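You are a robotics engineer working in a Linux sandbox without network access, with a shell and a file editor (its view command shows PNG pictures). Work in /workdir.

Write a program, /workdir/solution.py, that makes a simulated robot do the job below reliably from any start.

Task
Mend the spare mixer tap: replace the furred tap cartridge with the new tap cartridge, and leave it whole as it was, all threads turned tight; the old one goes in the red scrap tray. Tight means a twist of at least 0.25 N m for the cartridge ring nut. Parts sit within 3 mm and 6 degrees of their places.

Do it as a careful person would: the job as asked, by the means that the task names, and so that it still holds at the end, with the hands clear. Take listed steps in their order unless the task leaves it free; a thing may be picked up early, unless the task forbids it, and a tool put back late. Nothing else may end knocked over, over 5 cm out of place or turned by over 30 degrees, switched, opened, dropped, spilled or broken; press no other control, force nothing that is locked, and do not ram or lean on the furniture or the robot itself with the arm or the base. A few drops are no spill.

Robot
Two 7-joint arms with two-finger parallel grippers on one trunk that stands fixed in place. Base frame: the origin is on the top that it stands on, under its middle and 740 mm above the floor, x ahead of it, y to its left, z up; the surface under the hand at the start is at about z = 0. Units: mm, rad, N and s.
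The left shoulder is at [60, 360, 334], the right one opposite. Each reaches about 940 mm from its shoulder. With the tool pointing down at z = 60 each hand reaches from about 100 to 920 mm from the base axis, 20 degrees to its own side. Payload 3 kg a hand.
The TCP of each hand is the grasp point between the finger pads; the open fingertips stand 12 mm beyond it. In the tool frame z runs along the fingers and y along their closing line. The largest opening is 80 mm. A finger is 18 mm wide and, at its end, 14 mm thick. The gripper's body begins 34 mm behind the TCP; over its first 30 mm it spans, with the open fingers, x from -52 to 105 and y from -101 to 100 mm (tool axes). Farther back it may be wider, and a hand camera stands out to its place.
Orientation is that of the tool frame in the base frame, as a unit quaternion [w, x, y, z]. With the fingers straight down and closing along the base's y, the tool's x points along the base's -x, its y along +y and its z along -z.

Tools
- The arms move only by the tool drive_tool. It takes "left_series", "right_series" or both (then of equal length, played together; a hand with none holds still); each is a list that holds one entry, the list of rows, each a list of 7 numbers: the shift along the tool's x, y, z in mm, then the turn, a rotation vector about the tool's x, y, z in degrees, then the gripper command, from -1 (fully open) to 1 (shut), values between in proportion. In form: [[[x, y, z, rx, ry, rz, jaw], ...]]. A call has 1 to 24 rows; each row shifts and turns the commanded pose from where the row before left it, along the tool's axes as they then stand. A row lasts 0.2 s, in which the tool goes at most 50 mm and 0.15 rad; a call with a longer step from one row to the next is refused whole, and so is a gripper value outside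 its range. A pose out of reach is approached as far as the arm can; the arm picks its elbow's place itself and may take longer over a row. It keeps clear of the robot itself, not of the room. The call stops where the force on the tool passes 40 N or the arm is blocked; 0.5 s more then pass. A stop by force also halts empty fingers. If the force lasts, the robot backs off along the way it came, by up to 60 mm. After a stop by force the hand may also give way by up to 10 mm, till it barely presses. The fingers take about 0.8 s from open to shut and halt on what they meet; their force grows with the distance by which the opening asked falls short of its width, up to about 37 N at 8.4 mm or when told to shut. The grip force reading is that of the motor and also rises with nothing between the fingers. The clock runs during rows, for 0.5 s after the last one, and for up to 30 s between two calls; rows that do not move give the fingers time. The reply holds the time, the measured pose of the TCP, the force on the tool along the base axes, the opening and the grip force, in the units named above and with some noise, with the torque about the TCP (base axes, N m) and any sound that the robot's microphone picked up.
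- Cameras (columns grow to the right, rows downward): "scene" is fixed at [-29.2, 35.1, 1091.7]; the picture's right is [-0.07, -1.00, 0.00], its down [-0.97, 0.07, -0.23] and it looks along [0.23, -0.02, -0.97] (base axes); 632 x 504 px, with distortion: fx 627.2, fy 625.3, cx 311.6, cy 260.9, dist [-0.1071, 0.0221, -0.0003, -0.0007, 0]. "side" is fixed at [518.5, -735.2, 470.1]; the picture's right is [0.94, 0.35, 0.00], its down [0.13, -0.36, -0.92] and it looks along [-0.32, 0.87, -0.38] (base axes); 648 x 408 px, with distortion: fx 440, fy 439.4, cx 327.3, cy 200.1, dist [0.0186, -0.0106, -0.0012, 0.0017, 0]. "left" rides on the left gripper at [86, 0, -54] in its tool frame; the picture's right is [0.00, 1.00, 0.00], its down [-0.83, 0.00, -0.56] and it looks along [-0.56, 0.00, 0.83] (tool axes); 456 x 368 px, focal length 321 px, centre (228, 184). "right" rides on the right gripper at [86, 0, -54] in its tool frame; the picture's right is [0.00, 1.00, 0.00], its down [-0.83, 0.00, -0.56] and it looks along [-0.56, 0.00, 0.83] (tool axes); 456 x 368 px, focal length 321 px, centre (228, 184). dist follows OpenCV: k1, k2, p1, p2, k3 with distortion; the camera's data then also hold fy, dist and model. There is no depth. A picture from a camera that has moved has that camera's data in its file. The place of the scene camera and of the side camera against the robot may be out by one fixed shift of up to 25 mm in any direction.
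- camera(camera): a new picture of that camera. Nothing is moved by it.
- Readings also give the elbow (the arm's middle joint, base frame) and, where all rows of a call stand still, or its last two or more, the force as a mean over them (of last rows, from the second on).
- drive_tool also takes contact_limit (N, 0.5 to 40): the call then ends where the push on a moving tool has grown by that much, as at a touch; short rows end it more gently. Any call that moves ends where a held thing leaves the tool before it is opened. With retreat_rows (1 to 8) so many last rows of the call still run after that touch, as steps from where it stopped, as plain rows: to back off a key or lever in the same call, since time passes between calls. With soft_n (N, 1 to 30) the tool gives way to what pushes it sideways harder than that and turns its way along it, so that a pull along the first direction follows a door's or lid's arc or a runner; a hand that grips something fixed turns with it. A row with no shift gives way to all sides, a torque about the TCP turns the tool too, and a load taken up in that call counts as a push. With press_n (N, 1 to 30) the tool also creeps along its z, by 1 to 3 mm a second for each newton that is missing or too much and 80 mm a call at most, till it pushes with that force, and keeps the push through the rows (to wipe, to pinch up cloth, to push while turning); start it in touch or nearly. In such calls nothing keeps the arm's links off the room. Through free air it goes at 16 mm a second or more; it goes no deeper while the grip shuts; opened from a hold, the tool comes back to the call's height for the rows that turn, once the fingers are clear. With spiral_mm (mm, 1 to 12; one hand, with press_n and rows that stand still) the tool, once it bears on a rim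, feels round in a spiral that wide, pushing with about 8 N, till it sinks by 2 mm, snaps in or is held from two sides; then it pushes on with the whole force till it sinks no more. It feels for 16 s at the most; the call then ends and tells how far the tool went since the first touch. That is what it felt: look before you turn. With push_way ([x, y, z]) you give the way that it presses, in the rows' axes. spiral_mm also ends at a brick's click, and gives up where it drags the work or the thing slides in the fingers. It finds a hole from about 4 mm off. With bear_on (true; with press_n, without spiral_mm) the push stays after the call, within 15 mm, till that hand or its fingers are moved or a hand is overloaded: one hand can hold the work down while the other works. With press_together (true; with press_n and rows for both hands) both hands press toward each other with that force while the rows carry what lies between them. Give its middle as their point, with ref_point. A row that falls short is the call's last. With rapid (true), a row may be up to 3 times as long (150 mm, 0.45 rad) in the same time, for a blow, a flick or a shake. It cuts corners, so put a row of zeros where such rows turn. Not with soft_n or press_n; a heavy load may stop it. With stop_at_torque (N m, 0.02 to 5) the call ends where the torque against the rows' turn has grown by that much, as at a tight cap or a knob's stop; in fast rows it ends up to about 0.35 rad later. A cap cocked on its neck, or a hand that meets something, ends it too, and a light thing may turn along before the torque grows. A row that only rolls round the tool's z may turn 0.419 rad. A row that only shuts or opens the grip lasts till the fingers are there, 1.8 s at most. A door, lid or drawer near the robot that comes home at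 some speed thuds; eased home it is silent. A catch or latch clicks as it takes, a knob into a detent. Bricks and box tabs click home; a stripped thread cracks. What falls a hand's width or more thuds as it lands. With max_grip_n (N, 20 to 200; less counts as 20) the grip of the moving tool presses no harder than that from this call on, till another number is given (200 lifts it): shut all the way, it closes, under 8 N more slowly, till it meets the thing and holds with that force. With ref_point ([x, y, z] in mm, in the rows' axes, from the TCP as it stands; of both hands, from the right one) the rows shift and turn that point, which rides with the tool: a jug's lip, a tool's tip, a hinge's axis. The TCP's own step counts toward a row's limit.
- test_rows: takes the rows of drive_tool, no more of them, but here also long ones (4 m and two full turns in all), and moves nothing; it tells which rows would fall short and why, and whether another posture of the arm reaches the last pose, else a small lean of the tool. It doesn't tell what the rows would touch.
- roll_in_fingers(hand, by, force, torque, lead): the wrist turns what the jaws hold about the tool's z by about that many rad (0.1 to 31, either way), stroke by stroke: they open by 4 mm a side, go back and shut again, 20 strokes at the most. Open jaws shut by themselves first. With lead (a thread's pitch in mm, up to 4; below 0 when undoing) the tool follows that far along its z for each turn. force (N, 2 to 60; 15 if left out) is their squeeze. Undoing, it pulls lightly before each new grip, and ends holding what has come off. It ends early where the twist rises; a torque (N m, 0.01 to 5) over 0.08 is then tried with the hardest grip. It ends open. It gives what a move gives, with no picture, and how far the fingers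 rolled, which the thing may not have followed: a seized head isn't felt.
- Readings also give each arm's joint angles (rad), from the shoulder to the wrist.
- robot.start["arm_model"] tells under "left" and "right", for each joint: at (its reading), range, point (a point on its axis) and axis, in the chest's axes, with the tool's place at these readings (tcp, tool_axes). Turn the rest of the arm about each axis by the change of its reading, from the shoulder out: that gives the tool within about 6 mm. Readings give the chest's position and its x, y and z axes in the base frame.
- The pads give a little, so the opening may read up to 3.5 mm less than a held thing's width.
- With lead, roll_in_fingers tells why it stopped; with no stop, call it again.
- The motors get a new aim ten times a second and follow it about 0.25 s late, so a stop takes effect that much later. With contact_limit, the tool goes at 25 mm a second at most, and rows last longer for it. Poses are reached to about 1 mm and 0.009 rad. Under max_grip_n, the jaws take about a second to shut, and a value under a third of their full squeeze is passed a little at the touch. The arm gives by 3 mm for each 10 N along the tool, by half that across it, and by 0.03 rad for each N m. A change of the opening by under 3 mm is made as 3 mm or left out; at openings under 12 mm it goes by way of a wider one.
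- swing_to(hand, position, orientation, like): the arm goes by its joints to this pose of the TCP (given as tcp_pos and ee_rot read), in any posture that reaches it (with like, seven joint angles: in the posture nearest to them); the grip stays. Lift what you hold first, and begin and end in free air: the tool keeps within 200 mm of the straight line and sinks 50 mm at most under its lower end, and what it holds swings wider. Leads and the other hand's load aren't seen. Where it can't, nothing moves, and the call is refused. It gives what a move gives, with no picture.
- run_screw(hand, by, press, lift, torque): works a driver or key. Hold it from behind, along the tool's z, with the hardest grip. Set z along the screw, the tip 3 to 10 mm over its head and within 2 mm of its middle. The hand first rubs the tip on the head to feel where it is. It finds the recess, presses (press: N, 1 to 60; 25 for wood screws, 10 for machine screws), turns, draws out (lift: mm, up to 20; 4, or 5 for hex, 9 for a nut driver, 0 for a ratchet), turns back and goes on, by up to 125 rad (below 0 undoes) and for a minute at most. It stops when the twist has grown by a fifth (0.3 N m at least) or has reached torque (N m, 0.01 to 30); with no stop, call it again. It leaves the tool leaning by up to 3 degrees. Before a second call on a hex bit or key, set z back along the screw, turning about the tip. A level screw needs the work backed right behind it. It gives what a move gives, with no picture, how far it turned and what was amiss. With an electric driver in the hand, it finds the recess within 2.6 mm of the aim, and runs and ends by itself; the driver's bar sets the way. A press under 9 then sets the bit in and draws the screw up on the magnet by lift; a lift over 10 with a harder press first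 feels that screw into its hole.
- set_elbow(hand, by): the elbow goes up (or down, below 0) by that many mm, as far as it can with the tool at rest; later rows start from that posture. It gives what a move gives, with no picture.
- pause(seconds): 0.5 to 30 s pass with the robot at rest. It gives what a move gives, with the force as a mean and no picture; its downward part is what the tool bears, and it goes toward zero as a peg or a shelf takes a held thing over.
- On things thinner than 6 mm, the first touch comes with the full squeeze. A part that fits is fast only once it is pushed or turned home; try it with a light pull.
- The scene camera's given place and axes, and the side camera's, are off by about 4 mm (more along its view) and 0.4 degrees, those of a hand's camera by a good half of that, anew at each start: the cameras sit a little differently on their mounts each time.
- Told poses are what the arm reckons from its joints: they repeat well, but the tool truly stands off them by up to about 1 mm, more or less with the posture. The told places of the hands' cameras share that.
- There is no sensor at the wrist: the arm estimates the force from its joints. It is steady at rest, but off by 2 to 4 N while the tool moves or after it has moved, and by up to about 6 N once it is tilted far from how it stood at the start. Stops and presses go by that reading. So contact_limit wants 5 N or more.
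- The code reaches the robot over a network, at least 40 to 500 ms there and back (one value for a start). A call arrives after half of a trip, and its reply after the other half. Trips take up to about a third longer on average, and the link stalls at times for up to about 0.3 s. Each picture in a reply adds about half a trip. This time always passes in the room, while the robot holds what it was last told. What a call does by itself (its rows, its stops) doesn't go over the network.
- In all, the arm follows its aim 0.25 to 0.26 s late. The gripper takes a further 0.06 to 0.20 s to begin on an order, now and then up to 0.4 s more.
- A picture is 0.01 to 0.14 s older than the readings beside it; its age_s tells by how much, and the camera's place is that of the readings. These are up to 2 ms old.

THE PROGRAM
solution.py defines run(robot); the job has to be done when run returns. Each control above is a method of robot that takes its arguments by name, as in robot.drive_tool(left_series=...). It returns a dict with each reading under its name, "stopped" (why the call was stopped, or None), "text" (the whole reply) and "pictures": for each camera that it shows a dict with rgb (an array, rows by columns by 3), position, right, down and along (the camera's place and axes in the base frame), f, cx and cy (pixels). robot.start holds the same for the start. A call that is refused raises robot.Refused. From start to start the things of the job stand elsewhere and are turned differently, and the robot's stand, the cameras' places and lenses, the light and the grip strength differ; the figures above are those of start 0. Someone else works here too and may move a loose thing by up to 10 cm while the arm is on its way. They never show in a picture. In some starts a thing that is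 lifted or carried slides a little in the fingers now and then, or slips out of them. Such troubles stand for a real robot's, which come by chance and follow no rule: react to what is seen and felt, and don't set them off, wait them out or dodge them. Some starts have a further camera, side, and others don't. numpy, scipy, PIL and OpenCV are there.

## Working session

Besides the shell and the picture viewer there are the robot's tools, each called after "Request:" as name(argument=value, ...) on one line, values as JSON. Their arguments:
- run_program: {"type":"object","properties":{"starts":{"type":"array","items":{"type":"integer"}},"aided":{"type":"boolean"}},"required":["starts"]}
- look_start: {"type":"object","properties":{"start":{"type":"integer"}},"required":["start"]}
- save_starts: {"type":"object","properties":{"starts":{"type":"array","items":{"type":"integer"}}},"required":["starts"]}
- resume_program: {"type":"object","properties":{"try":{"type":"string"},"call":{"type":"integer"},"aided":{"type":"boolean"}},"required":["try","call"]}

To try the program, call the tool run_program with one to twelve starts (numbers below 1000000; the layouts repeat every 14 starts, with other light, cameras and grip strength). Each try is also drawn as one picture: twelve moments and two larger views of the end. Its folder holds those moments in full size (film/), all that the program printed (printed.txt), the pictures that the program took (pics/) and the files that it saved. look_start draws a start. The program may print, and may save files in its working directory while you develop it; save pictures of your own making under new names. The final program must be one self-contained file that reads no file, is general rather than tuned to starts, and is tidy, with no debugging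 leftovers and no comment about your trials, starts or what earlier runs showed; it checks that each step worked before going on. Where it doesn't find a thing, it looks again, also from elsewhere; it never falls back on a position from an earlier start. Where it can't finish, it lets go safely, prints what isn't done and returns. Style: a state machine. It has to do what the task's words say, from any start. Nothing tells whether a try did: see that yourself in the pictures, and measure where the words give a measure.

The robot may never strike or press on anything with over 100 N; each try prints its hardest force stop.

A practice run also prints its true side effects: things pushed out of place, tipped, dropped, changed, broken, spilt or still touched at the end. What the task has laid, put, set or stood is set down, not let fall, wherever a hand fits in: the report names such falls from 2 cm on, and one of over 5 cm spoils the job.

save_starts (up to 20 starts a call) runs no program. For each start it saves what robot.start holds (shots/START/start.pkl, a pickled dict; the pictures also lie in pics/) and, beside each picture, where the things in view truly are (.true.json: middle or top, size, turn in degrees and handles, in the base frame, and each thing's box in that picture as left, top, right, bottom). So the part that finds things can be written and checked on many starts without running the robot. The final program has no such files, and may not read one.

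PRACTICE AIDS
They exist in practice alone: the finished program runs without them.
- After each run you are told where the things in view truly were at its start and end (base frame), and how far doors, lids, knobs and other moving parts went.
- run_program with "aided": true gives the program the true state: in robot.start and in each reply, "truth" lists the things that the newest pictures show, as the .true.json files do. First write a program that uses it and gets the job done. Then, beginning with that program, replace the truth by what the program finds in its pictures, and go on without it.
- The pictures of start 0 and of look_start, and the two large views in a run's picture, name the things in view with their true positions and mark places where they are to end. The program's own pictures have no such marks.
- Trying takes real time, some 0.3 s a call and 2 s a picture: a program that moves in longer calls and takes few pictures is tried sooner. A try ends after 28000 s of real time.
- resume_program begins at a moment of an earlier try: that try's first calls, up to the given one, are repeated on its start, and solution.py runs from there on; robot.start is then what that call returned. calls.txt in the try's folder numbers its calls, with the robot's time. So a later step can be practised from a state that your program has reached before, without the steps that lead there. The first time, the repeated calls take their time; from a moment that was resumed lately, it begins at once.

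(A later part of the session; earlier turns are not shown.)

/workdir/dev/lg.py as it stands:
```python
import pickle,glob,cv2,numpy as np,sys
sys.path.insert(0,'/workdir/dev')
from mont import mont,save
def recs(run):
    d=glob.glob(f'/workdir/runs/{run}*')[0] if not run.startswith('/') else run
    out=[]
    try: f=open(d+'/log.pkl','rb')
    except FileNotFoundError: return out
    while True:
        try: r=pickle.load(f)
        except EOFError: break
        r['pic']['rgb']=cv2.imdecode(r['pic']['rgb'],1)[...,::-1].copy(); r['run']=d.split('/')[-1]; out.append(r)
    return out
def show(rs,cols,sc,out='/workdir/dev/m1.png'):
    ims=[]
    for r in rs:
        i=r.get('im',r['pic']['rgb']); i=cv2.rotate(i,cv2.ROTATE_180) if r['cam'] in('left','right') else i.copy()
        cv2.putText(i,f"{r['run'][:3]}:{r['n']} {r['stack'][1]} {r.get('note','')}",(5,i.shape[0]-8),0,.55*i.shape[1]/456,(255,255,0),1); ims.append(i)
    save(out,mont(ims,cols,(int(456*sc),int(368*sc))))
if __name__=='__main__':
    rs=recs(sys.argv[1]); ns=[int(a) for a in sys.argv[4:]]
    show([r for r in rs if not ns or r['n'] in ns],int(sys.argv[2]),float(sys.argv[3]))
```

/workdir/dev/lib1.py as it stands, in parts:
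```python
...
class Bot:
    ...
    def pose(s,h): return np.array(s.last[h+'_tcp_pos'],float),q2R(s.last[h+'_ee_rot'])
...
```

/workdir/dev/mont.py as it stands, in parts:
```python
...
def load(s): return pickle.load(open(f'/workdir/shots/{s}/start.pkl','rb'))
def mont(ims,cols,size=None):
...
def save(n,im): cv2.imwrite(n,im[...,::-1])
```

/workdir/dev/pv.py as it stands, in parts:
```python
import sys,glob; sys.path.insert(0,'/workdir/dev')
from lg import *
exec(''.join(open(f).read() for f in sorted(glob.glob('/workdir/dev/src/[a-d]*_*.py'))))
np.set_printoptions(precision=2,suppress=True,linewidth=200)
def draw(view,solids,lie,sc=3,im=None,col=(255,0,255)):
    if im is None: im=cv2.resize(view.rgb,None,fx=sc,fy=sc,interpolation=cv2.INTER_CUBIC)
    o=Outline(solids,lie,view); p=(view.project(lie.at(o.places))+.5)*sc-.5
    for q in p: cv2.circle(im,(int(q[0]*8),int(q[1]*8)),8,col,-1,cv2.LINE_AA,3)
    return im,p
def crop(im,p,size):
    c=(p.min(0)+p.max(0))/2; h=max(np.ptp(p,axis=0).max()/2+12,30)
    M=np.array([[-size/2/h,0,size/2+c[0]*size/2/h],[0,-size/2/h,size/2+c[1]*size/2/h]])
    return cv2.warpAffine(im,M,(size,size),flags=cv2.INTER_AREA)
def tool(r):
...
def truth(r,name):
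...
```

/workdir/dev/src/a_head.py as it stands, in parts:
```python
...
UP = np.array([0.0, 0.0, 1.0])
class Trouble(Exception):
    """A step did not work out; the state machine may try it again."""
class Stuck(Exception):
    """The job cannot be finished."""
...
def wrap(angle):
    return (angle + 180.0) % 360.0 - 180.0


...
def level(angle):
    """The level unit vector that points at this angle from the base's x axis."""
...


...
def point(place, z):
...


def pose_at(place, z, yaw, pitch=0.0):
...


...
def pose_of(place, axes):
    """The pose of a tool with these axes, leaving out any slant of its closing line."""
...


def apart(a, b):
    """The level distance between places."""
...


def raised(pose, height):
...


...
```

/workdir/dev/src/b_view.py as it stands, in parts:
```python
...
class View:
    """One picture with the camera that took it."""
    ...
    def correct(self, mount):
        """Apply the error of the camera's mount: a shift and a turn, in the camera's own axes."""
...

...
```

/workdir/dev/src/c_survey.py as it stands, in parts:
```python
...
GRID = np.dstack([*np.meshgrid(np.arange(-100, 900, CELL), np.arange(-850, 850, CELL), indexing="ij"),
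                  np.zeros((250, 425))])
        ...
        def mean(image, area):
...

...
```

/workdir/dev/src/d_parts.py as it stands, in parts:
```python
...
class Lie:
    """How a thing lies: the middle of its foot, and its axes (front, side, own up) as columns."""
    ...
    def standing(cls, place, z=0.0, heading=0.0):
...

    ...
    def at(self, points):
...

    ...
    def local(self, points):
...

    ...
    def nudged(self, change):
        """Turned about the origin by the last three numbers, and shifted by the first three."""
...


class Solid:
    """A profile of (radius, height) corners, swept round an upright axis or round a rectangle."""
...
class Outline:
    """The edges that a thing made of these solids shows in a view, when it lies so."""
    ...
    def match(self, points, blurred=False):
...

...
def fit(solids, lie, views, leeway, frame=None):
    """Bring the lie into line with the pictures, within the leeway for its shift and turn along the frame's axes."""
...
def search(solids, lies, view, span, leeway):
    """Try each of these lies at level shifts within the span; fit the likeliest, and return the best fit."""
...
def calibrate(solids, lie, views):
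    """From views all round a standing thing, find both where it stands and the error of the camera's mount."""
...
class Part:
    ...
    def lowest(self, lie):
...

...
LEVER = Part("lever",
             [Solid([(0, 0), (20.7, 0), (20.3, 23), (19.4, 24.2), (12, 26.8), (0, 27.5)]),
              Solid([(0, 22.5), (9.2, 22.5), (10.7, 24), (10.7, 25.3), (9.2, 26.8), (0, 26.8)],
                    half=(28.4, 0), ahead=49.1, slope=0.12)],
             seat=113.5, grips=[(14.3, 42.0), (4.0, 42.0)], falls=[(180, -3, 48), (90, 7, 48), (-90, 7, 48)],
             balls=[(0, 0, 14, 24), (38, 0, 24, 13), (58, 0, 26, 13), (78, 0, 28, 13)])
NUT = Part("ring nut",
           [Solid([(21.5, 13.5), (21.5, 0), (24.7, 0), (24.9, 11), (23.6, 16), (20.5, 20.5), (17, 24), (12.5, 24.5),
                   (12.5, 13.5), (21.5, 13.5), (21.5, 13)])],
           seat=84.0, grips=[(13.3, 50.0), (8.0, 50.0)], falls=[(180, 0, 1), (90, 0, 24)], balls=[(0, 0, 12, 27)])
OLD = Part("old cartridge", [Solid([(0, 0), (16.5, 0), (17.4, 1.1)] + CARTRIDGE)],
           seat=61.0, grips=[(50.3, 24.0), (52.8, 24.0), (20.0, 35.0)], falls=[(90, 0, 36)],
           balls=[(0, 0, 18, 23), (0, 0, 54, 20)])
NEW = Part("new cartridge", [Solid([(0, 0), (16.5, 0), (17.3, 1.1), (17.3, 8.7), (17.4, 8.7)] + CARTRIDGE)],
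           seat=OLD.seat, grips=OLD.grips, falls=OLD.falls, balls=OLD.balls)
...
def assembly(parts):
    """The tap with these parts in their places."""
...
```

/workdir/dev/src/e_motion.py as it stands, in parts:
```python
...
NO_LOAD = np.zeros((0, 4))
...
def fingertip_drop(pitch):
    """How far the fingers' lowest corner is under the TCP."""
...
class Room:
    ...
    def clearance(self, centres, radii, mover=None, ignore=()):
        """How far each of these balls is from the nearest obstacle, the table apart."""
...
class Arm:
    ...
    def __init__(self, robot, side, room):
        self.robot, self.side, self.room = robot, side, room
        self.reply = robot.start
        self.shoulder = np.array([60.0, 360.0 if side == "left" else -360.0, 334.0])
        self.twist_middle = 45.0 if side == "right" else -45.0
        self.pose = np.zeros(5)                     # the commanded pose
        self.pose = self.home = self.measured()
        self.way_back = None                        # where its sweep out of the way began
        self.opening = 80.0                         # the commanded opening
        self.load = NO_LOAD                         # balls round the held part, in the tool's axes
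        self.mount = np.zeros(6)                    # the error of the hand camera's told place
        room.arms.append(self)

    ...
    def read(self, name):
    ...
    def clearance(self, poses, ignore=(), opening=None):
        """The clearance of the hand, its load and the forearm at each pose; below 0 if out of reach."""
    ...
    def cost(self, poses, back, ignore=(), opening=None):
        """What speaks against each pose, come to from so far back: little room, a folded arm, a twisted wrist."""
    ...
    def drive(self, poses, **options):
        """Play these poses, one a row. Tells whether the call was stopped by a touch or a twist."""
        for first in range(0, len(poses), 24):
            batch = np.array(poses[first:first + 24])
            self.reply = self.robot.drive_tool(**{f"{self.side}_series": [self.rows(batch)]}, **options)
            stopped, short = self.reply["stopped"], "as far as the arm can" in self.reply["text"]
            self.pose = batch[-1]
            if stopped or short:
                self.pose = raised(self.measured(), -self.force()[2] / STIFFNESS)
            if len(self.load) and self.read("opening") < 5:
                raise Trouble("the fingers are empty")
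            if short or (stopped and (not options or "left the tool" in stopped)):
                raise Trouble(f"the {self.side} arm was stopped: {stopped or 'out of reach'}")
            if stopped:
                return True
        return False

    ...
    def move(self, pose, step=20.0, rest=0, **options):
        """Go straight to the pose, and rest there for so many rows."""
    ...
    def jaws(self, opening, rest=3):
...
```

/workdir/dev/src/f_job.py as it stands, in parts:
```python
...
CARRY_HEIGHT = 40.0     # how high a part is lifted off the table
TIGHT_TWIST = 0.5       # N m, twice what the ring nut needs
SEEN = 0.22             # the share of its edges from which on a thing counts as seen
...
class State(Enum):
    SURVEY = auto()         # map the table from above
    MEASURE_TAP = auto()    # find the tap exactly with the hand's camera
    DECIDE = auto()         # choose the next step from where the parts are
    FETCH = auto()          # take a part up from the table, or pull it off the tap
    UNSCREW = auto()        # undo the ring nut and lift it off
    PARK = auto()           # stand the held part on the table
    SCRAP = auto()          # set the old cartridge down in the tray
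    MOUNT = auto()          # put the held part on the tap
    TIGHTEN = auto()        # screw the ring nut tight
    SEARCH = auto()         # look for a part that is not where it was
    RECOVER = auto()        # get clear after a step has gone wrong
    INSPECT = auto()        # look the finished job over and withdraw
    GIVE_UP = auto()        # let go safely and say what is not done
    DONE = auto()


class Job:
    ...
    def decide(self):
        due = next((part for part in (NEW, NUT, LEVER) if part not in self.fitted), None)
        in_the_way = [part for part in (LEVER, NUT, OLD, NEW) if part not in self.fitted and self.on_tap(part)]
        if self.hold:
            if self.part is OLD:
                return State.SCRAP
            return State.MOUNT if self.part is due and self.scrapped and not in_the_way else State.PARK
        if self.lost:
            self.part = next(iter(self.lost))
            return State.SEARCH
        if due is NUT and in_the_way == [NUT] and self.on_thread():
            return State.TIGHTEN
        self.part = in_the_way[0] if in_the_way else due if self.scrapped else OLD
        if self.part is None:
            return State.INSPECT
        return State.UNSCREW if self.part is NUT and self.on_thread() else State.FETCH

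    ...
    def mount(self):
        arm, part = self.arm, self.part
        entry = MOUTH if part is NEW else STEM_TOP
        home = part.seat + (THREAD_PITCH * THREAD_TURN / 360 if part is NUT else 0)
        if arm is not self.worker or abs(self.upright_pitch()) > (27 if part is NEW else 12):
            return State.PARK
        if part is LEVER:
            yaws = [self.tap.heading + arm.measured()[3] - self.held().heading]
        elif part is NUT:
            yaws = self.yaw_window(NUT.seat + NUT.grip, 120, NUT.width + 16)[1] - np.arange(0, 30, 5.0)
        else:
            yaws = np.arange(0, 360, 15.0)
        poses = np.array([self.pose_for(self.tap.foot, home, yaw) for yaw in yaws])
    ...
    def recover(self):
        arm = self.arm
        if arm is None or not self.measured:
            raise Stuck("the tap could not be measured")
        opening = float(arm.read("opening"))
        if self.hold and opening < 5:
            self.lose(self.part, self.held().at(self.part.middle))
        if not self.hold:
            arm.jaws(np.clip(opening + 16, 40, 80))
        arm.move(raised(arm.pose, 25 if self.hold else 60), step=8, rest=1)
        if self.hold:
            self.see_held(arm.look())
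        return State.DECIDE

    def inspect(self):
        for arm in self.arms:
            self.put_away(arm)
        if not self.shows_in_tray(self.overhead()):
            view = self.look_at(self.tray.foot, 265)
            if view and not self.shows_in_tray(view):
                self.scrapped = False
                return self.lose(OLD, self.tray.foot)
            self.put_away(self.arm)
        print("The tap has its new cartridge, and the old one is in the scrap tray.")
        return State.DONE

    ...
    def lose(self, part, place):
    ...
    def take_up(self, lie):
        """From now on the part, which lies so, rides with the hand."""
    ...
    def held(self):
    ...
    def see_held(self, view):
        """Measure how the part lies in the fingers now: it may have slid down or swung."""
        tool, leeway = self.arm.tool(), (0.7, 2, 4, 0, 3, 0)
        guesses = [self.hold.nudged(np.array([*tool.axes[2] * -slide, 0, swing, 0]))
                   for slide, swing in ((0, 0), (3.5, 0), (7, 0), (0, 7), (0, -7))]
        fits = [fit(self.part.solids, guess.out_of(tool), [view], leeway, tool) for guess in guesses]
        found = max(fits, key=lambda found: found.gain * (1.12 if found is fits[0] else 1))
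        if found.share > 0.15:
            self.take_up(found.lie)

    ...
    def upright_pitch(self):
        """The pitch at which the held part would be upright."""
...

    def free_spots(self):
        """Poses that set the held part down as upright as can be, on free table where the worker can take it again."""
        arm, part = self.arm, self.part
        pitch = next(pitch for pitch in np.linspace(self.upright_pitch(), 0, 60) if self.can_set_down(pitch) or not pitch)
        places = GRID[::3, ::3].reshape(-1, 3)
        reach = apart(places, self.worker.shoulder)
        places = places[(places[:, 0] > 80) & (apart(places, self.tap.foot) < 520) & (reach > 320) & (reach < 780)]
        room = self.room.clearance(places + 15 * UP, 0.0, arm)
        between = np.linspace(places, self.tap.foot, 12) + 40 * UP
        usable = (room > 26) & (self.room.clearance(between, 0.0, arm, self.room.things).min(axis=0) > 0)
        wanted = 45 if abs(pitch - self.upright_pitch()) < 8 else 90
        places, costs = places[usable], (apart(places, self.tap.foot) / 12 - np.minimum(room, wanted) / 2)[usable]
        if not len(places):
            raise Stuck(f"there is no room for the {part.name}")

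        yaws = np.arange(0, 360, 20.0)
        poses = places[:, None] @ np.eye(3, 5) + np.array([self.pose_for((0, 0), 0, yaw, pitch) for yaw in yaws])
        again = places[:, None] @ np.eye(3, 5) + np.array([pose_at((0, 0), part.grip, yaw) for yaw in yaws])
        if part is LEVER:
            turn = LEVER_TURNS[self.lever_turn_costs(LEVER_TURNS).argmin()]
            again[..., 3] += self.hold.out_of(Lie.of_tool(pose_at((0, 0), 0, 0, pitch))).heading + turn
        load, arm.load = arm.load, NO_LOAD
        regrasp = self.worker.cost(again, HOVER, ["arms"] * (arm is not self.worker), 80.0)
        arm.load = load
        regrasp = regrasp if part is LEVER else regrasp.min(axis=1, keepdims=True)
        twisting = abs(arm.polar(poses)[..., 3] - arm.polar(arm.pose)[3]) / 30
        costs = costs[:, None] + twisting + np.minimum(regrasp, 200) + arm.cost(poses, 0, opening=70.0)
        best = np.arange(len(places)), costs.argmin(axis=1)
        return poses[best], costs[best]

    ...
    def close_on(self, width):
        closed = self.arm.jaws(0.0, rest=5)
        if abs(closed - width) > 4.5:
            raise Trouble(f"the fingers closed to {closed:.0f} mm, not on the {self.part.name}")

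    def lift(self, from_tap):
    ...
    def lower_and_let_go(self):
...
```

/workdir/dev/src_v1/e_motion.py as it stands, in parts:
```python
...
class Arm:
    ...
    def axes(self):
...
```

View /workdir/dev/m1.png

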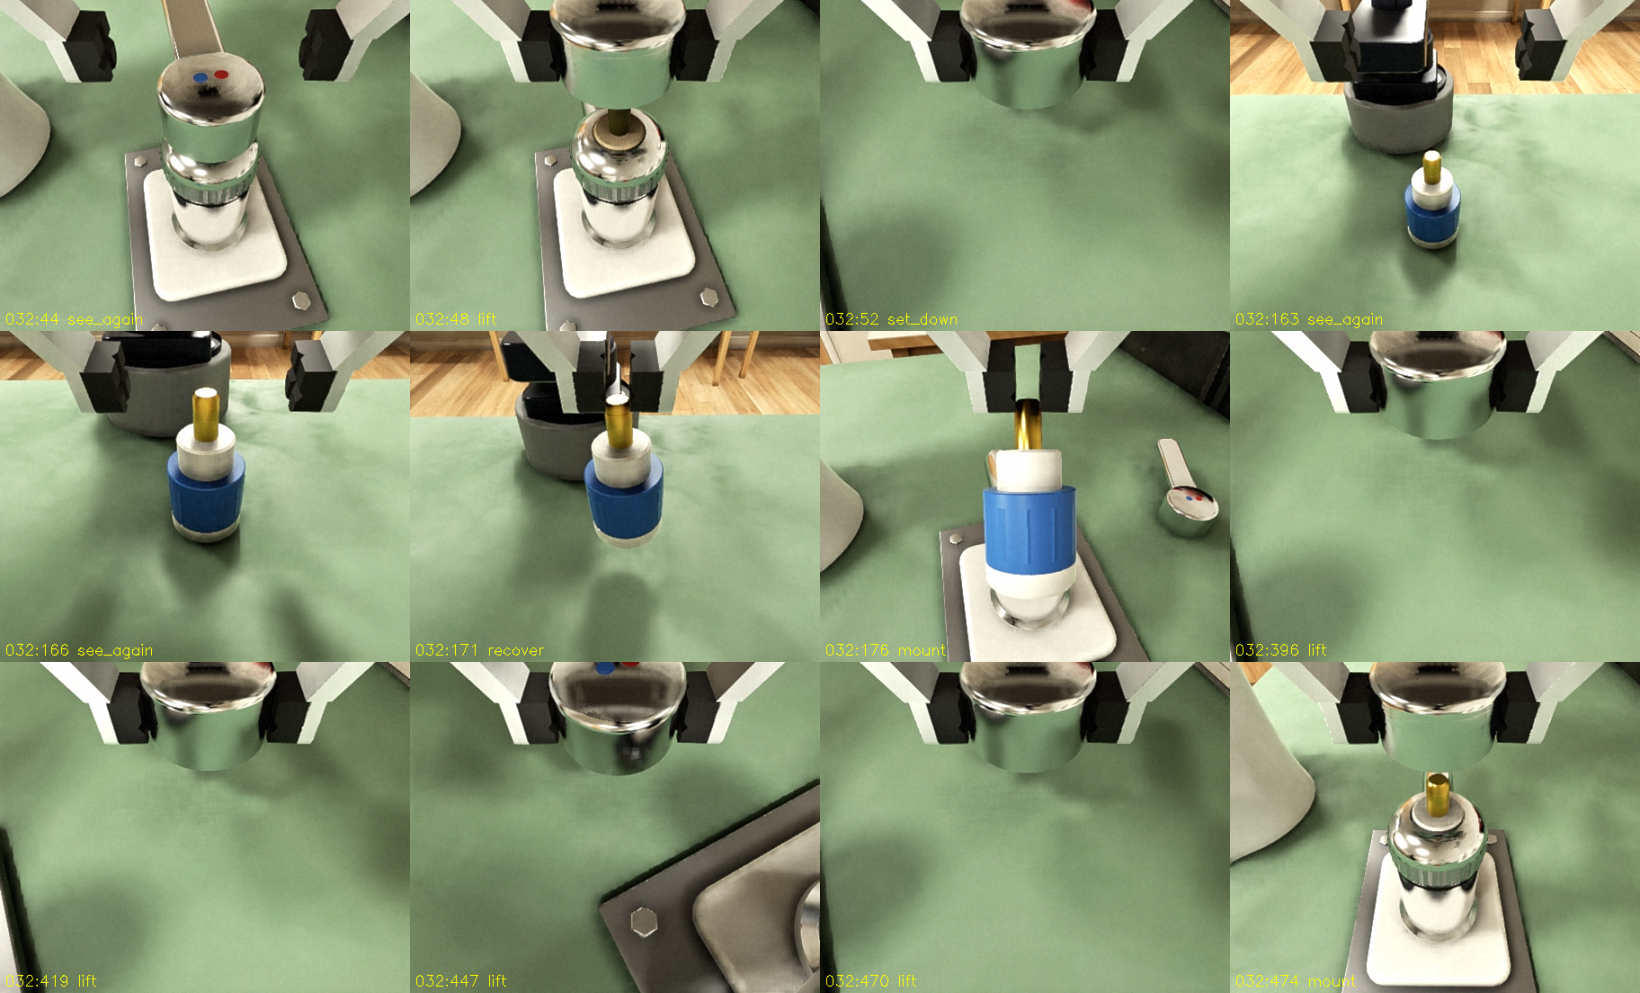

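```bash
cd /workdir; cat > dev/t17.py <<'E'
from pv import *
for r in recs('032'):
    if r['cam']=='right' and r['rd']['right_opening']<45 and r['rd']['right_opening']>37:
        t=truth(r,'lever'); T=tool(r)
        print(r['n'],r['stack'][1],T.foot,pose_of(T.foot,T.axes)[3:],r['rd']['right_opening'],None if t is None else (T.local(np.array(t['centre'],float)),t['yaw'],t['tilt'],t['size']))
r=recs('032')[10]; print(r['truth'])
E
cd dev; python3 t17.py; sed -n '/^384 /,/^424 /p' ../runs/032*/dbg.txt | cut -c1-200
```

```text
48 lift [259.  237.5 157.4] [78.07  0.23] 41.3 (array([-35.72,   7.55,  -1.44]), 180.0, 0, [42.0, 110.0, 32.0])
52 set_down [416.1 278.   51.5] [60.16 -3.14] 41.3 (array([-34.89,   7.46,  -1.44]), 162.0, 3, [42.0, 110.0, 32.0])
396 lift [415.7 278.1  54. ] [59.08  0.06] 41.3 (array([-35.4 ,   6.87,  -1.95]), 161.0, 0, [42.0, 110.0, 32.0])
419 lift [410.7 280.   54.3] [59.59 -0.1 ] 42.0 (array([-33.22,  14.52,  -1.74]), 174.0, 0, [42.0, 110.0, 32.0])
447 lift [368.6 283.7  55.1] [-28.28 -11.92] 42.0 (array([-31.16,  13.04,  -7.54]), 85.0, 0, [42.0, 110.0, 32.0])
450 set_down [416.2 254.5  54.2] [ 39.91 -12.5 ] 42.0 (array([-31.38,  14.02,  -7.8 ]), 153.0, 1, [42.0, 110.0, 32.0])
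470 lift [415.9 254.6  54.4] [63.18 -0.2 ] 42.0 (array([-35.28,  -0.2 ,  -1.72]), 153.0, 0, [42.0, 110.0, 32.0])
474 mount [260.6 239.9 161.8] [-269.57    7.06] 42.0 (array([-35.59,  -0.62,  -1.84]), 180.0, 7, [42.0, 110.0, 32.0])
479 mount [259.3 240.5 161.6] [-269.65    7.13] 42.0 (array([-35.03,   0.14,  -2.06]), 180.0, 7, [42.0, 110.0, 32.0])
484 mount [260.6 240.8 161.9] [-269.67    5.92] 42.0 (array([-35.54,  -0.6 ,  -1.44]), 180.0, 6, [42.0, 110.0, 32.0])
488 mount [260.  242.9 161.9] [89.94  5.43] 42.0 (array([-35.43,   0.07,  -1.76]), 179.0, 5, [42.0, 110.0, 32.0])
494 mount [260.3 238.9 162. ] [89.93  4.7 ] 42.0 (array([-35.31,  -0.64,  -1.11]), 179.0, 4, [42.0, 110.0, 32.0])
500 mount [258.3 239.3 162. ] [89.93  4.62] 42.0 (array([-34.91,  -0.64,  -1.19]), 179.0, 4, [42.0, 110.0, 32.0])
510 set_down [344.4  85.2  54.1] [60.07  4.28] 42.0 (array([-35.67,   0.14,  -1.24]), 150.0, 4, [42.0, 110.0, 32.0])
528 lift [343.8  84.5  54.1] [60.    0.02] 42.0 (array([-36.38,  -0.  ,  -1.89]), 150.0, 0, [42.0, 110.0, 32.0])
533 mount [259.9 239.8 161.3] [89.93  6.65] 42.0 (array([-35.62,  -0.04,  -1.58]), 180.0, 6, [42.0, 110.0, 32.0])
539 mount [260.5 238.8 160.7] [89.67 -0.57] 42.0 (array([-36.19,  -0.29,  -1.66]), 180.0, 1, [42.0, 110.0, 32.0])
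[{'name': 'new tap cartridge', 'centre': [128.0, 31.0, 34.0], 'size': [35.0, 35.0, 68.0], 'yaw': 96.0, 'tilt': 0, 'foot_top_z': [0.0, 68.0]}, {'name': 'cartridge ring nut', 'centre': [260.0, 240.0, 96.0], 'size': [50.0, 50.0, 25.0], 'yaw': 180.0, 'tilt': 0, 'foot_top_z': [84.0, 109.0]}, {'name': 'mixer lever', 'centre': [260.0, 274.0, 129.0], 'size': [42.0, 110.0, 32.0], 'yaw': 180.0, 'tilt': 0, 'foot_top_z': [114.0, 145.0]}, {'name': 'leaflet', 'centre': [632.0, 127.0, 133.0], 'size': [420.0, 193.0, 265.0], 'yaw': -105.0, 'tilt': 0, 'foot_top_z': [0.0, 265.0]}]
384 t653 FETCH lever right
  385 drive r t655 [260.8 239.6 161.4] 97.5 0.4 F[ 1.1 -1.9 -4.4] Mz0.07 o75.8 g0 q3 0.2  
  387 drive r t657 [416.  279.4 105.6] 60.0 0.1 F[ 2.  -1.2 -1.8] Mz0.19 o75.8 g0 q3 0.0  
  388 pic right ['see_again', 'g'] new ta [260, 240, 95] 130 0 | cartri [260, 240, 97] -30 0 | mixer  [427, 311, 16] 161 0
    388 see_again True lever [416.8 280.4   0. ] h72 t0 share 0.22
  389 drive r t661 [416.7 280.8  42.1] 60.1 0.1 F[ 2.4 -0.  -0.3] Mz0.21 o75.8 g0 q3 0.0  
  390 pic right ['see_again', 'g'] new ta [260, 240, 95] 130 0 | cartri [260, 240, 97] -30 0 | mixer  [427, 311, 16] 161 0
    390 see_again True lever [415.4 277.8   0. ] h71 t0 share 0.57
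  391 drive r t664 [415.4 278.7  13.6] 59.6 0.1 F[ 2.  -3.5  0.7] Mz0.33 o75.8 g0 q3 0.0  
  392 drive r t665 [414.8 277.9  14.9] 59.1 0.1 F[ 1.9 -2.7 -1.3] Mz0.26 o75.8 g0 q3 0.0  
  393 drive r t666 [415.8 277.3  13.6] 59.1 0.1 F[ 1.5 -2.7 -0.8] Mz0.31 o75.8 g0 q3 0.0  
  394 drive r t668 [415.8 277.4  13.7] 59.1 0.1 F[ 1.5 -2.6 -0.7] Mz0.31 o41.3 g44 q3 0.0  
  395 drive r t670 [415.7 278.1  54. ] 59.1 0.1 F[ 1.  -0.4 -4.5] Mz0.21 o41.3 g44 q3 0.0  
  396 pic right ['lift', 'fetch'] new ta [260, 240, 95] 130 0 | cartri [260, 240, 97] -30 0 | mixer  [428, 312, 56] 161 0
    396 see_held  [ 1.3  0.5 12.3] up 6.9 share 0.05
396 t670 MOUNT lever right
  398 drive r t672 [415.9 277.7 126.2] 59.1 -0.4 F[ 1.4  1.  -1.4] Mz0.18 o0.0 g30 q3 0.0 stopped in row 4 (right hand): the held thing left the tool; 
398 t672 RECOVER lever right
  399 drive r t674 [415.9 277.9 126.3] 59.1 -0.4 F[ 1.4  0.9 -1.4] Mz0.17 o40.1 g0 q3 0.0  
  400 drive r t676 [415.5 277.6 186.7] 59.1 -0.4 F[ 0.3 -1.6 -3.6] Mz0.16 o40.1 g0 q3 0.0  
400 t676 SEARCH lever right
  401 drive r t678 [415.4 277.7 186.7] 59.1 -0.4 F[ 0.3 -1.5 -3.7] Mz0.16 o79.9 g0 q3 0.0  
  403 drive r t679 [397.5 246.3 182.1] 60.1 -14.7 F[ 1.6  0.2 -2.8] Mz0.14 o79.9 g0 q3 0.0  
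  404 pic right ['look_at', 'search'] new ta [260, 240, 95] 130 0 | cartri [260, 240, 97] -30 0 | mixer  [416, 316, 16] 174 0
    404 guesses  [([411.0, 281.0, 0.0], 0, 0.34)] share 0.10
  405 drive r t683 [397.4 246.8 182.1] 60.1 -14.8 F[ 1.6 -0.2 -2.1] Mz0.12 o79.9 g0 q3 0.0  
  407 drive r t687 [410.3 280.8 104.3] -30.1 -15.1 F[-0.1 -1.6 -1.2] Mz0.09 o79.9 g0 q3 -0.1  
  408 pic right ['look_at', 'confirm'] new ta [260, 240, 95] 130 0 | cartri [260, 240, 97] -30 0 | mixer  [416, 316, 16] 174 0
    408 confirm  lever [411.2 282.1   0. ] h84 t0 share 0.29
408 t687 FETCH lever right
  409 drive r t689 [410.1 280.8 104.4] -29.8 -15.1 F[-0.1 -1.6 -1.1] Mz0.09 o76.1 g0 q3 -0.1  
  411 drive r t693 [410.8 282.5 104.2] 60.0 0.0 F[ 2.  -1.5 -1.9] Mz0.03 o76.1 g0 q3 0.0  
  412 drive r t694 [411.3 281.2 105.2] 59.8 -0.1 F[ 1.5 -1.1 -2.4] Mz0.11 o76.1 g0 q3 0.0  
  413 pic right ['see_again', 'g'] new ta [260, 240, 95] 130 0 | cartri [260, 240, 97] -30 0 | mixer  [416, 316, 16] 174 0
    413 see_again True lever [410.3 280.4   0. ] h83 t0 share 0.41
  414 drive r t698 [410.4 280.   42.5] 59.3 -0.1 F[2.1 1.  0.4] Mz0.07 o76.1 g0 q3 0.0  
  415 pic right ['see_again', 'g'] new ta [260, 240, 95] 130 0 | cartri [260, 240, 97] -30 0 | mixer  [416, 316, 16] 174 0
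    415 see_again True lever [410.7 280.6   0. ] h84 t0 share 0.46
  416 drive r t700 [410.6 280.2  14. ] 59.3 -0.1 F[ 0.7 -1.1 -0.7] Mz0.22 o76.1 g0 q3 0.0  
  417 drive r t703 [410.6 280.2  14.1] 59.7 -0.1 F[ 0.4 -1.  -0.7] Mz0.2 o42.0 g44 q3 0.0  
  418 drive r t705 [410.7 280.   54.3] 59.6 -0.1 F[ 1.5 -0.2 -4.6] Mz0.13 o42.0 g44 q3 0.0  
  419 pic right ['lift', 'fetch'] new ta [260, 240, 95] 130 0 | cartri [260, 240, 97] -30 0 | mixer  [415, 316, 56] 174 0
    419 see_held  [-1.4  0.6 12.9] up -0.0 share 0.15
419 t705 MOUNT lever right
  421 drive r t707 [410.9 280.6 162.2] 59.6 0.1 F[ 1.2 -0.7 -3. ] Mz0.01 o13.7 g0 q3 0.0 stopped in row 5 (right hand): the held thing left the tool; ['heard: thud']
421 t707 RECOVER lever right
  422 drive r t709 [410.6 280.7 187. ] 59.6 0.1 F[ 0.7  0.3 -3.9] Mz0.14 o0.0 g34 q3 0.0  
422 t709 RECOVER lever right
  423 drive r t711 [410.6 280.7 186.9] 59.6 0.1 F[ 0.7  0.3 -3.9] Mz0.14 o40.1 g0 q3 0.0  
  424 drive r t713 [410.7 280.8 246.6] 59.6 0.1 F[ 2.7  0.1 -1.8] Mz0.13 o40.1 g0 q3 0.0  
424 t713 SEARCH lever right
```

```bash
cd /workdir/dev; cat > t18.py <<'E'
from pv import *
import pickle
R=recs('032')
vs=[View(r['pic']) for r in R if r['stack'][1]=='measure_tap' and r['cam']=='right']
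whole=assembly([LEVER,NUT,OLD])
tap,m=calibrate(whole,Lie.standing((260,240),0,90),vs); print(tap.foot,tap.heading,m)
ims=[]
for r in R:
    if r['n'] in (42,44,388,390,415,523,396,474):
        v=View(r['pic']).correct(m); t=truth(r,'lever'); h=t['yaw']-90; z=t['foot_top_z'][0]
        if r['n'] in(396,474):
            T=tool(r); lie=Lie(T.at((-1.6,0,14)),T.axes@np.diag([-1,1,-1.])@Rotation.from_euler('z',12 if r['n']==396 else 0,degrees=True).as_matrix())
        else: lie=Lie.standing(np.array(t['centre'])-34*level(h),113.5 if z>100 else 0,h)
        im,p=draw(v,LEVER.solids[:1],lie,5); raw=cv2.resize(v.rgb,None,fx=5,fy=5,interpolation=cv2.INTER_CUBIC)
        ims+= [crop(im,p,400)]
save('m1.png',mont(ims,4,(400,400)))
E
python3 t18.py
```

```text
[259.63 239.99   0.  ] -269.7865849236881 [ 0.18 -0.53 -0.56 -0.21 -0.39 -0.1 ]
```

View /workdir/dev/m1.png

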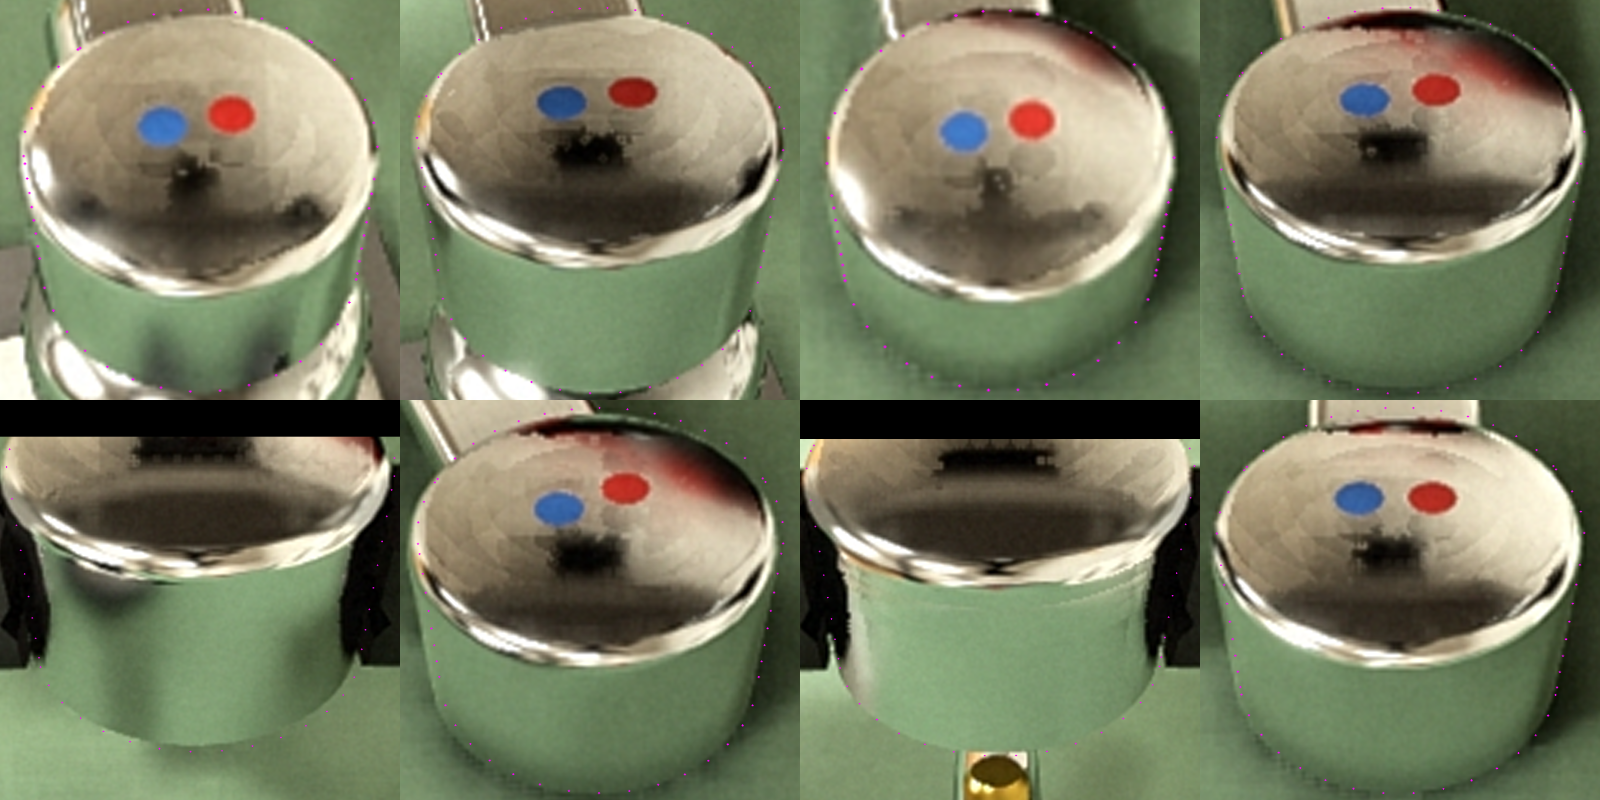

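```bash
cd /workdir/dev; wc -l t1[2-6].py; cat t14.py; cat t16.py; python3 -c "
import pickle; m=pickle.load(open('mounts3.pkl','rb')); print(m.keys())"
```

```text
  25 t12.py
  22 t13.py
  23 t14.py
  16 t15.py
  40 t16.py
 126 total
from pv import *
import pickle,time
M=pickle.load(open('mounts3.pkl','rb')); ims=[]
NM={LEVER:'mixer lever',NUT:'ring nut',OLD:'furred',NEW:'new tap'}
def held(part,v,T,hold):
    lie=hold.out_of(T); piv=hold.at((0,0,part.grip))
    return best_of(fit(part.solids,hold.nudged(np.array([0,0,dz,0,0,0.]),piv).out_of(T),[v],(3,2,4,0,4,0),T) for dz in(0,4))
for run in list(M)[int(sys.argv[1]):int(sys.argv[2])]:
    R=recs(run); print(run[4:],end=' '); last=None
    for r in R:
        if r['cam']=='scene' or r['stack'][1] not in('_held','lower_onto_tap','park'): continue
        o=r['rd'][r['cam']+'_opening']; T=tool(r)
        if o<15 or o>55 or abs(T.axes[2,2])<.99: continue
        c=[p for p in NM if abs(p.width-o)<3.5 and truth(r,NM[p]) and np.linalg.norm((truth(r,NM[p])['centre']-T.foot)[:2])<(40 if p is LEVER else 8)]
        if not c: continue
        part=c[0]; t=truth(r,NM[part]); h=t['yaw']-90 if part is LEVER else bearing(-T.axes[:,0])
        hold=Lie.standing(T.foot,T.foot[2]-part.grip,h).within(T)
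        v=View(r['pic']).correct(M[run]); f=held(part,v,T,hold); g=f.lie.within(T)
        if part is not last: print('\n   ',part.name[:5],end=' '); last=part
        print('%.1f,%.1f,%.1f t%.0f s%.2f|'%(*(g.foot-[0,0,part.grip]),np.degrees(np.arctan2(g.axes[0,2],-g.axes[2,2])),f.share),end=' ')
        if f.share<.2: im,p=draw(v,part.solids,f.lie,3); ims.append(crop(im,p,260))
    print()
if ims: save('m1.png',mont(ims[:18],6))
from pv import *
import pickle,time
M=pickle.load(open('mounts3.pkl','rb'))
NM={LEVER:'mixer lever',NUT:'ring nut',NEW:'new tap'}
D={p:[] for p in NM}
for run in M:
    for r in recs(run):
        if r['cam']=='scene' or r['stack'][1] not in('_held','park','_loose','pick'): continue
        o=r['rd'][r['cam']+'_opening']; T=tool(r)
        if abs(T.axes[2,2])<.999: continue
        for part in NM:
            t=truth(r,NM[part])
            if not t or t['tilt']>1: continue
            h=t['yaw']-90 if part is LEVER else 0; c=np.array(t['centre'])-34*level(h)*(part is LEVER)
            if np.linalg.norm((c-T.foot)[:2])>4: continue
            v=View(r['pic']).correct(M[run])
            if abs(part.width-o)<3.5: D[part].append([v,Lie.standing(T.foot,T.foot[2]-part.grip,h),T,(.5,2,2,0,0,0)])
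            elif c[2]<40 and part is NEW: D[part].append([v,Lie.standing(c,0,h),T,(2,2,.5,0,0,0)])
def build(part,P):
    globals().update(P)
    if part is NEW: return [Solid([(0,0),(c0,0),(cr-.1,cb),(cr-.1,cw),(cr,cw),(cr,ch-c1),(cr-c1,ch),(kr,ch),(kr,kh-c2),(kr-c2,kh),(sr,kh),(sr,66),(3.6,67.5),(0,68)])]
    if part is LEVER: return [Solid([(0,0),(lr0,0),(lr,lh),(lr2,lh2),(12,26.8),(0,27.5)]),LEVER.solids[1]]
    return [Solid([(21.5,13.5),(21.5,0),(n0,0),(nr,11),(23.6,16),(20.5,20.5),(17,24),(ni,nt),(ni,13.5),(21.5,13.5),(21.5,13)])]
PP={NEW:dict(c0=16.5,cb=1.1,cr=17.4,cw=9.1,ch=35.3,c1=.8,kr=12,kh=48.8,c2=1,sr=4.7),LEVER:dict(lr0=20.7,lr=20.4,lh=22.3,lr2=19.2,lh2=24.2),NUT:dict(n0=24.7,nr=24.7,ni=12.5,nt=24.3)}
for part,P in PP.items():
    for rnd in range(3):
        S=build(part,P); F=[fit(S,l,[v],lw,T) for v,l,T,lw in D[part]]
        def sc(P):
            S=build(part,P); return sum((o:=Outline(S,f.lie,d[0])).match(f.lie.at(o.places))-.15*o.lengths.sum() for f,d in zip(F,D[part]))
        best=sc(P)
        for k in P:
            for sg in(.2,-.2):
                while (s:=sc({**P,k:P[k]+sg}))>best: best=s; P[k]+=sg
    print(part.name,len(F),round(np.mean([f.share for f in F]),3),{k:round(v,1) for k,v in P.items()})
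    for lw in((.7,2,4,0,2,0),(.7,2,4,0,5,0)):
      E=[]
      for v,l,T,w in D[part]:
        if w[0]>1: continue
        g=fit(S,l,[v],lw,T).lie.within(T); E.append([*(g.foot-[0,0,part.grip]),np.degrees(np.arctan2(g.axes[0,2],-g.axes[2,2]))])
      print('  mean',np.mean(E,0),'sd',np.std(E,0),'max',abs(np.array(E)).max(0))
dict_keys(['024_start14', '024_start15', '024_start25', '027_start28', '027_start29', '027_start33', '027_start34', '027_start35', '027_start36', '027_start37', '027_start38', '027_start39', '031_start33', '031_start35'])
```

```bash
cd /workdir/dev; cat > t19.py <<'E'
from pv import *
import pickle,time
M=pickle.load(open('mounts3.pkl','rb')); M['032_start33']=np.array([ 0.18,-0.53,-0.56,-0.21,-0.39,-0.1 ]); pickle.dump(M,open('mounts3.pkl','wb'))
D=[]
for run in M:
    for r in recs(run):
        if r['cam']=='scene': continue
        t=truth(r,'lever'); T=tool(r); o=r['rd'][r['cam']+'_opening']
        if not t or t['tilt']>0: continue
        h=t['yaw']-90; c=np.array(t['centre'])-34*level(h); z=t['foot_top_z'][0]
        if apart(c,T.foot)>12 or not 15<T.foot[2]-z<130 or o<50 or z not in(0,113,114): continue
        D.append((View(r['pic']).correct(M[run]),Lie.standing(c,113.5 if z>50 else 0,h),T,run,r['n']))
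print(len(D))
pickle.dump([(d[0].__dict__,d[1].foot,d[1].axes,d[2].foot,d[2].axes,d[3],d[4]) for d in D],open('lever.pkl','wb'))
def build(P):
    globals().update(P)
    return [Solid([(0,0),(lr0,0),(lr,lh),(lr2,lh2),(12,lh3),(0,27.5)]),Solid([(0,hb),(9.2,hb),(hw,24),(hw,25.3),(9.2,ht),(0,ht)],half=(28.4,0),ahead=49.1,slope=.12)]
P=dict(lr0=20.7,lr=20.4,lh=22.4,lr2=18.2,lh2=24.6,lh3=26.8,hb=22.5,hw=10.7,ht=26.8)
def ev(S):
    E=[];sh=[]
    for v,l,T,*_ in D:
        f=search(S,[Lie(l.foot+[3,-2,0],l.axes)],v,14,(5,5,0,0,0,5)); e=(f.lie.foot-l.foot)@T.axes
        E.append([e[0],e[1],wrap(f.lie.heading-l.heading),T.foot[2]-l.foot[2],l.foot[2]]); sh.append(f.share)
    E=np.array(E)
    for nm,m in(('table near',(E[:,3]<60)&(E[:,4]==0)),('table far',(E[:,3]>=60)&(E[:,4]==0)),('tap',E[:,4]>0)):
        if m.any(): print(nm,m.sum(),'mean',E[m,:3].mean(0),'sd',E[m,:3].std(0),'max',abs(E[m,:3]).max(0),'share',np.percentile(np.array(sh)[m],[0,50]))
ev(LEVER.solids)
for rnd in range(2):
    S=build(P); F=[fit(S,l,[v],(.5,.5,0,0,0,1)) for v,l,*_ in D]
    def sc(P):
        S=build(P); return sum((o:=Outline(S,f.lie,d[0])).match(f.lie.at(o.places))-.15*o.lengths.sum() for f,d in zip(F,D))
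    best=sc(P)
    for k in P:
        for sg in(.2,-.2):
            while (s:=sc({**P,k:P[k]+sg}))>best: best=s; P[k]+=sg
    print({k:round(v,1) for k,v in P.items()}); ev(build(P))
E
time python3 t19.py
```

```text
138
table near 11 mean [ 1.21 -0.    0.29] sd [0.82 0.63 0.48] max [2.28 1.11 1.34] share [0.36 0.47]
table far 25 mean [ 0.77 -0.12  0.03] sd [1.48 0.59 0.42] max [3.76 1.   0.89] share [0.26 0.41]
tap 102 mean [0.33 0.17 0.11] sd [0.75 0.68 0.48] max [2.65 1.91 1.52] share [0.27 0.38]
{'lr0': 20.7, 'lr': 20.4, 'lh': 22.4, 'lr2': 17.2, 'lh2': 24.8, 'lh3': 26.8, 'hb': 22.5, 'hw': 10.7, 'ht': 26.8}
table near 11 mean [-0.25 -0.06  0.72] sd [0.81 0.6  0.79] max [2.26 1.26 2.12] share [0.35 0.44]
table far 25 mean [ 0.01 -0.24  0.21] sd [0.79 0.62 0.36] max [2.08 0.99 0.92] share [0.34 0.43]
tap 102 mean [0.   0.13 0.04] sd [0.7  0.7  0.52] max [1.89 1.85 3.  ] share [0.3  0.41]
{'lr0': 20.7, 'lr': 20.4, 'lh': 22.4, 'lr2': 17.2, 'lh2': 24.8, 'lh3': 26.8, 'hb': 22.5, 'hw': 10.7, 'ht': 26.8}
table near 11 mean [-0.25 -0.06  0.72] sd [0.81 0.6  0.79] max [2.26 1.26 2.12] share [0.35 0.44]
table far 25 mean [ 0.01 -0.24  0.21] sd [0.79 0.62 0.36] max [2.08 0.99 0.92] share [0.34 0.43]
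tap 102 mean [0.   0.13 0.04] sd [0.7  0.7  0.52] max [1.89 1.85 3.  ] share [0.3  0.41]
real	0m38.447s
user	1m6.069s
sys	0m0.953s
```

```bash
cd /workdir/dev; cp -r src src_v2; python3 - <<'E'
import re
def sub(f,a,b,n=1):
    s=open(f).read(); assert s.count(a)>=1,(f,a); assert n!=1 or s.count(a)==1,(f,a,s.count(a)); open(f,'w').write(s.replace(a,b))
d='src/d_parts.py'; e='src/e_motion.py'; j='src/f_job.py'
sub(d,"(20.3, 23), (19.4, 24.2), (12, 26.8)","(20.4, 22.4), (17.2, 24.8), (12, 26.8)")
sub(e,"""        self.load = NO_LOAD                         # balls round the held part, in the tool's axes
""","""        self.load = NO_LOAD                         # balls round the held part, in the tool's axes
        self.grip = 0.0                             # the opening at which that part is held
""")
sub(e,"""            if len(self.load) and self.read("opening") < 5:
                raise Trouble("the fingers are empty")
""","""            if len(self.load) and self.read("opening") < self.grip - 3:
                raise Trouble("the part has slipped")
""")
sub(j,"""        closed = self.arm.jaws(0.0, rest=5)
        if abs(closed - width) > 4.5:
            raise Trouble(f"the fingers closed to {closed:.0f} mm, not on the {self.part.name}")
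""","""        self.arm.grip = self.arm.jaws(0.0, rest=5)
        if abs(self.arm.grip - width) > 4.5:
            raise Trouble(f"the fingers closed to {self.arm.grip:.0f} mm, not on the {self.part.name}")
""")
sub(j,"""        opening = float(arm.read("opening"))
        if self.hold and opening < 5:
            self.lose(self.part, self.held().at(self.part.middle))
        if not self.hold:
""","""        grip, arm.grip = arm.grip, 0.0
        arm.grip = opening = arm.jaws(arm.opening)
        if self.hold and opening < 4:
            self.lose(self.part, self.held().at(self.part.middle))
        if self.hold and opening < grip - 3:
            return State.RESCUE
        if not self.hold:
""")
sub(j,"""    def inspect(self):
""","""    def rescue(self):
        arm, lie = self.arm, self.held()
        self.take_up(Lie(lie.foot - SAG * UP, lie.axes))
        places, _ = self.free_places()
        poses = arm.pose + (places - point(lie.foot, self.part.lowest(self.held()) - 15)) @ np.eye(3, 5)
        if arm.reach(poses, apart(poses, arm.pose) / 2 + arm.cost(poses, 0), 0) is None:
            raise Stuck(f"there is no room for the {self.part.name}")
        self.lower_and_let_go()
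        return self.lose(self.part, arm.pose)

    def inspect(self):
""")
sub(j,"""    INSPECT = auto()""","""    RESCUE = auto()         # put down a part that has slipped but still hangs in the fingers
    INSPECT = auto()""")
sub(j,"""TIGHT_TWIST =""","""SAG = 20.0              # how much lower a part may hang that has slipped
TIGHT_TWIST =""")
sub(j,"""        places = GRID[::3, ::3].reshape(-1, 3)
        reach = apart(places, self.worker.shoulder)
        places = places[(places[:, 0] > 80) & (apart(places, self.tap.foot) < 520) & (reach > 320) & (reach < 780)]
        room = self.room.clearance(places + 15 * UP, 0.0, arm)
        between = np.linspace(places, self.tap.foot, 12) + 40 * UP
        usable = (room > 26) & (self.room.clearance(between, 0.0, arm, self.room.things).min(axis=0) > 0)
        wanted = 45 if abs(pitch - self.upright_pitch()) < 8 else 90
        places, costs = places[usable], (apart(places, self.tap.foot) / 12 - np.minimum(room, wanted) / 2)[usable]
        if not len(places):
            raise Stuck(f"there is no room for the {part.name}")

""","""        places, room = self.free_places()
        wanted = 45 if abs(pitch - self.upright_pitch()) < 8 else 90
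        costs = apart(places, self.tap.foot) / 12 - np.minimum(room, wanted) / 2

""")
sub(j,"""    def free_spots(self):
""","""    def free_places(self):
        \"\"\"Places of free table within the worker's reach, and the room round each.\"\"\"
        places = GRID[::3, ::3].reshape(-1, 3)
        reach = apart(places, self.worker.shoulder)
        places = places[(places[:, 0] > 80) & (apart(places, self.tap.foot) < 520) & (reach > 320) & (reach < 780)]
        room = self.room.clearance(places + 15 * UP, 0.0, self.arm)
        between = np.linspace(places, self.tap.foot, 12) + 40 * UP
        usable = (room > 26) & (self.room.clearance(between, 0.0, self.arm, self.room.things).min(axis=0) > 0)
        if not usable.any():
            raise Stuck(f"there is no room for the {self.part.name}")
        return places[usable], room[usable]

    def free_spots(self):
""")
sub(j,"""        if self.hold:
            self.arm.move(raised(self.arm.pose, -self.part.lowest(self.held())), step=5, contact_limit=9)
        if self.arm.opening == 0:
""","""        arm = self.arm
        if self.hold:
            arm.move(pose_at(arm.pose, fingertip_drop(arm.pose[4]) + 2, *arm.pose[3:]), step=3, contact_limit=7)
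        if arm.opening == 0:
""")
sub(j,"""        tool, leeway = self.arm.tool(), (0.7, 2, 4, 0, 3, 0)
        guesses = [self.hold.nudged(np.array([*tool.axes[2] * -slide, 0, swing, 0]))
                   for slide, swing in ((0, 0), (3.5, 0), (7, 0), (0, 7), (0, -7))]
""","""        tool, long = self.arm.tool(), self.part in (OLD, NEW)
        leeway = (0.7 * long, 2, 4, 0, 3 * long, 0)
        guesses = [self.hold.nudged(np.array([*tool.axes[2] * -slide, 0, swing, 0]))
                   for slide, swing in [(0, 0), (3.5, 0), (7, 0)] + [(0, 7), (0, -7)] * long]
""")
sub(j,"(27 if part is NEW else 12)","(27 if part is NEW else 14)")
E
./build.sh dev/log.py dev/dbg.py
```

```text
1720 solution.py
```

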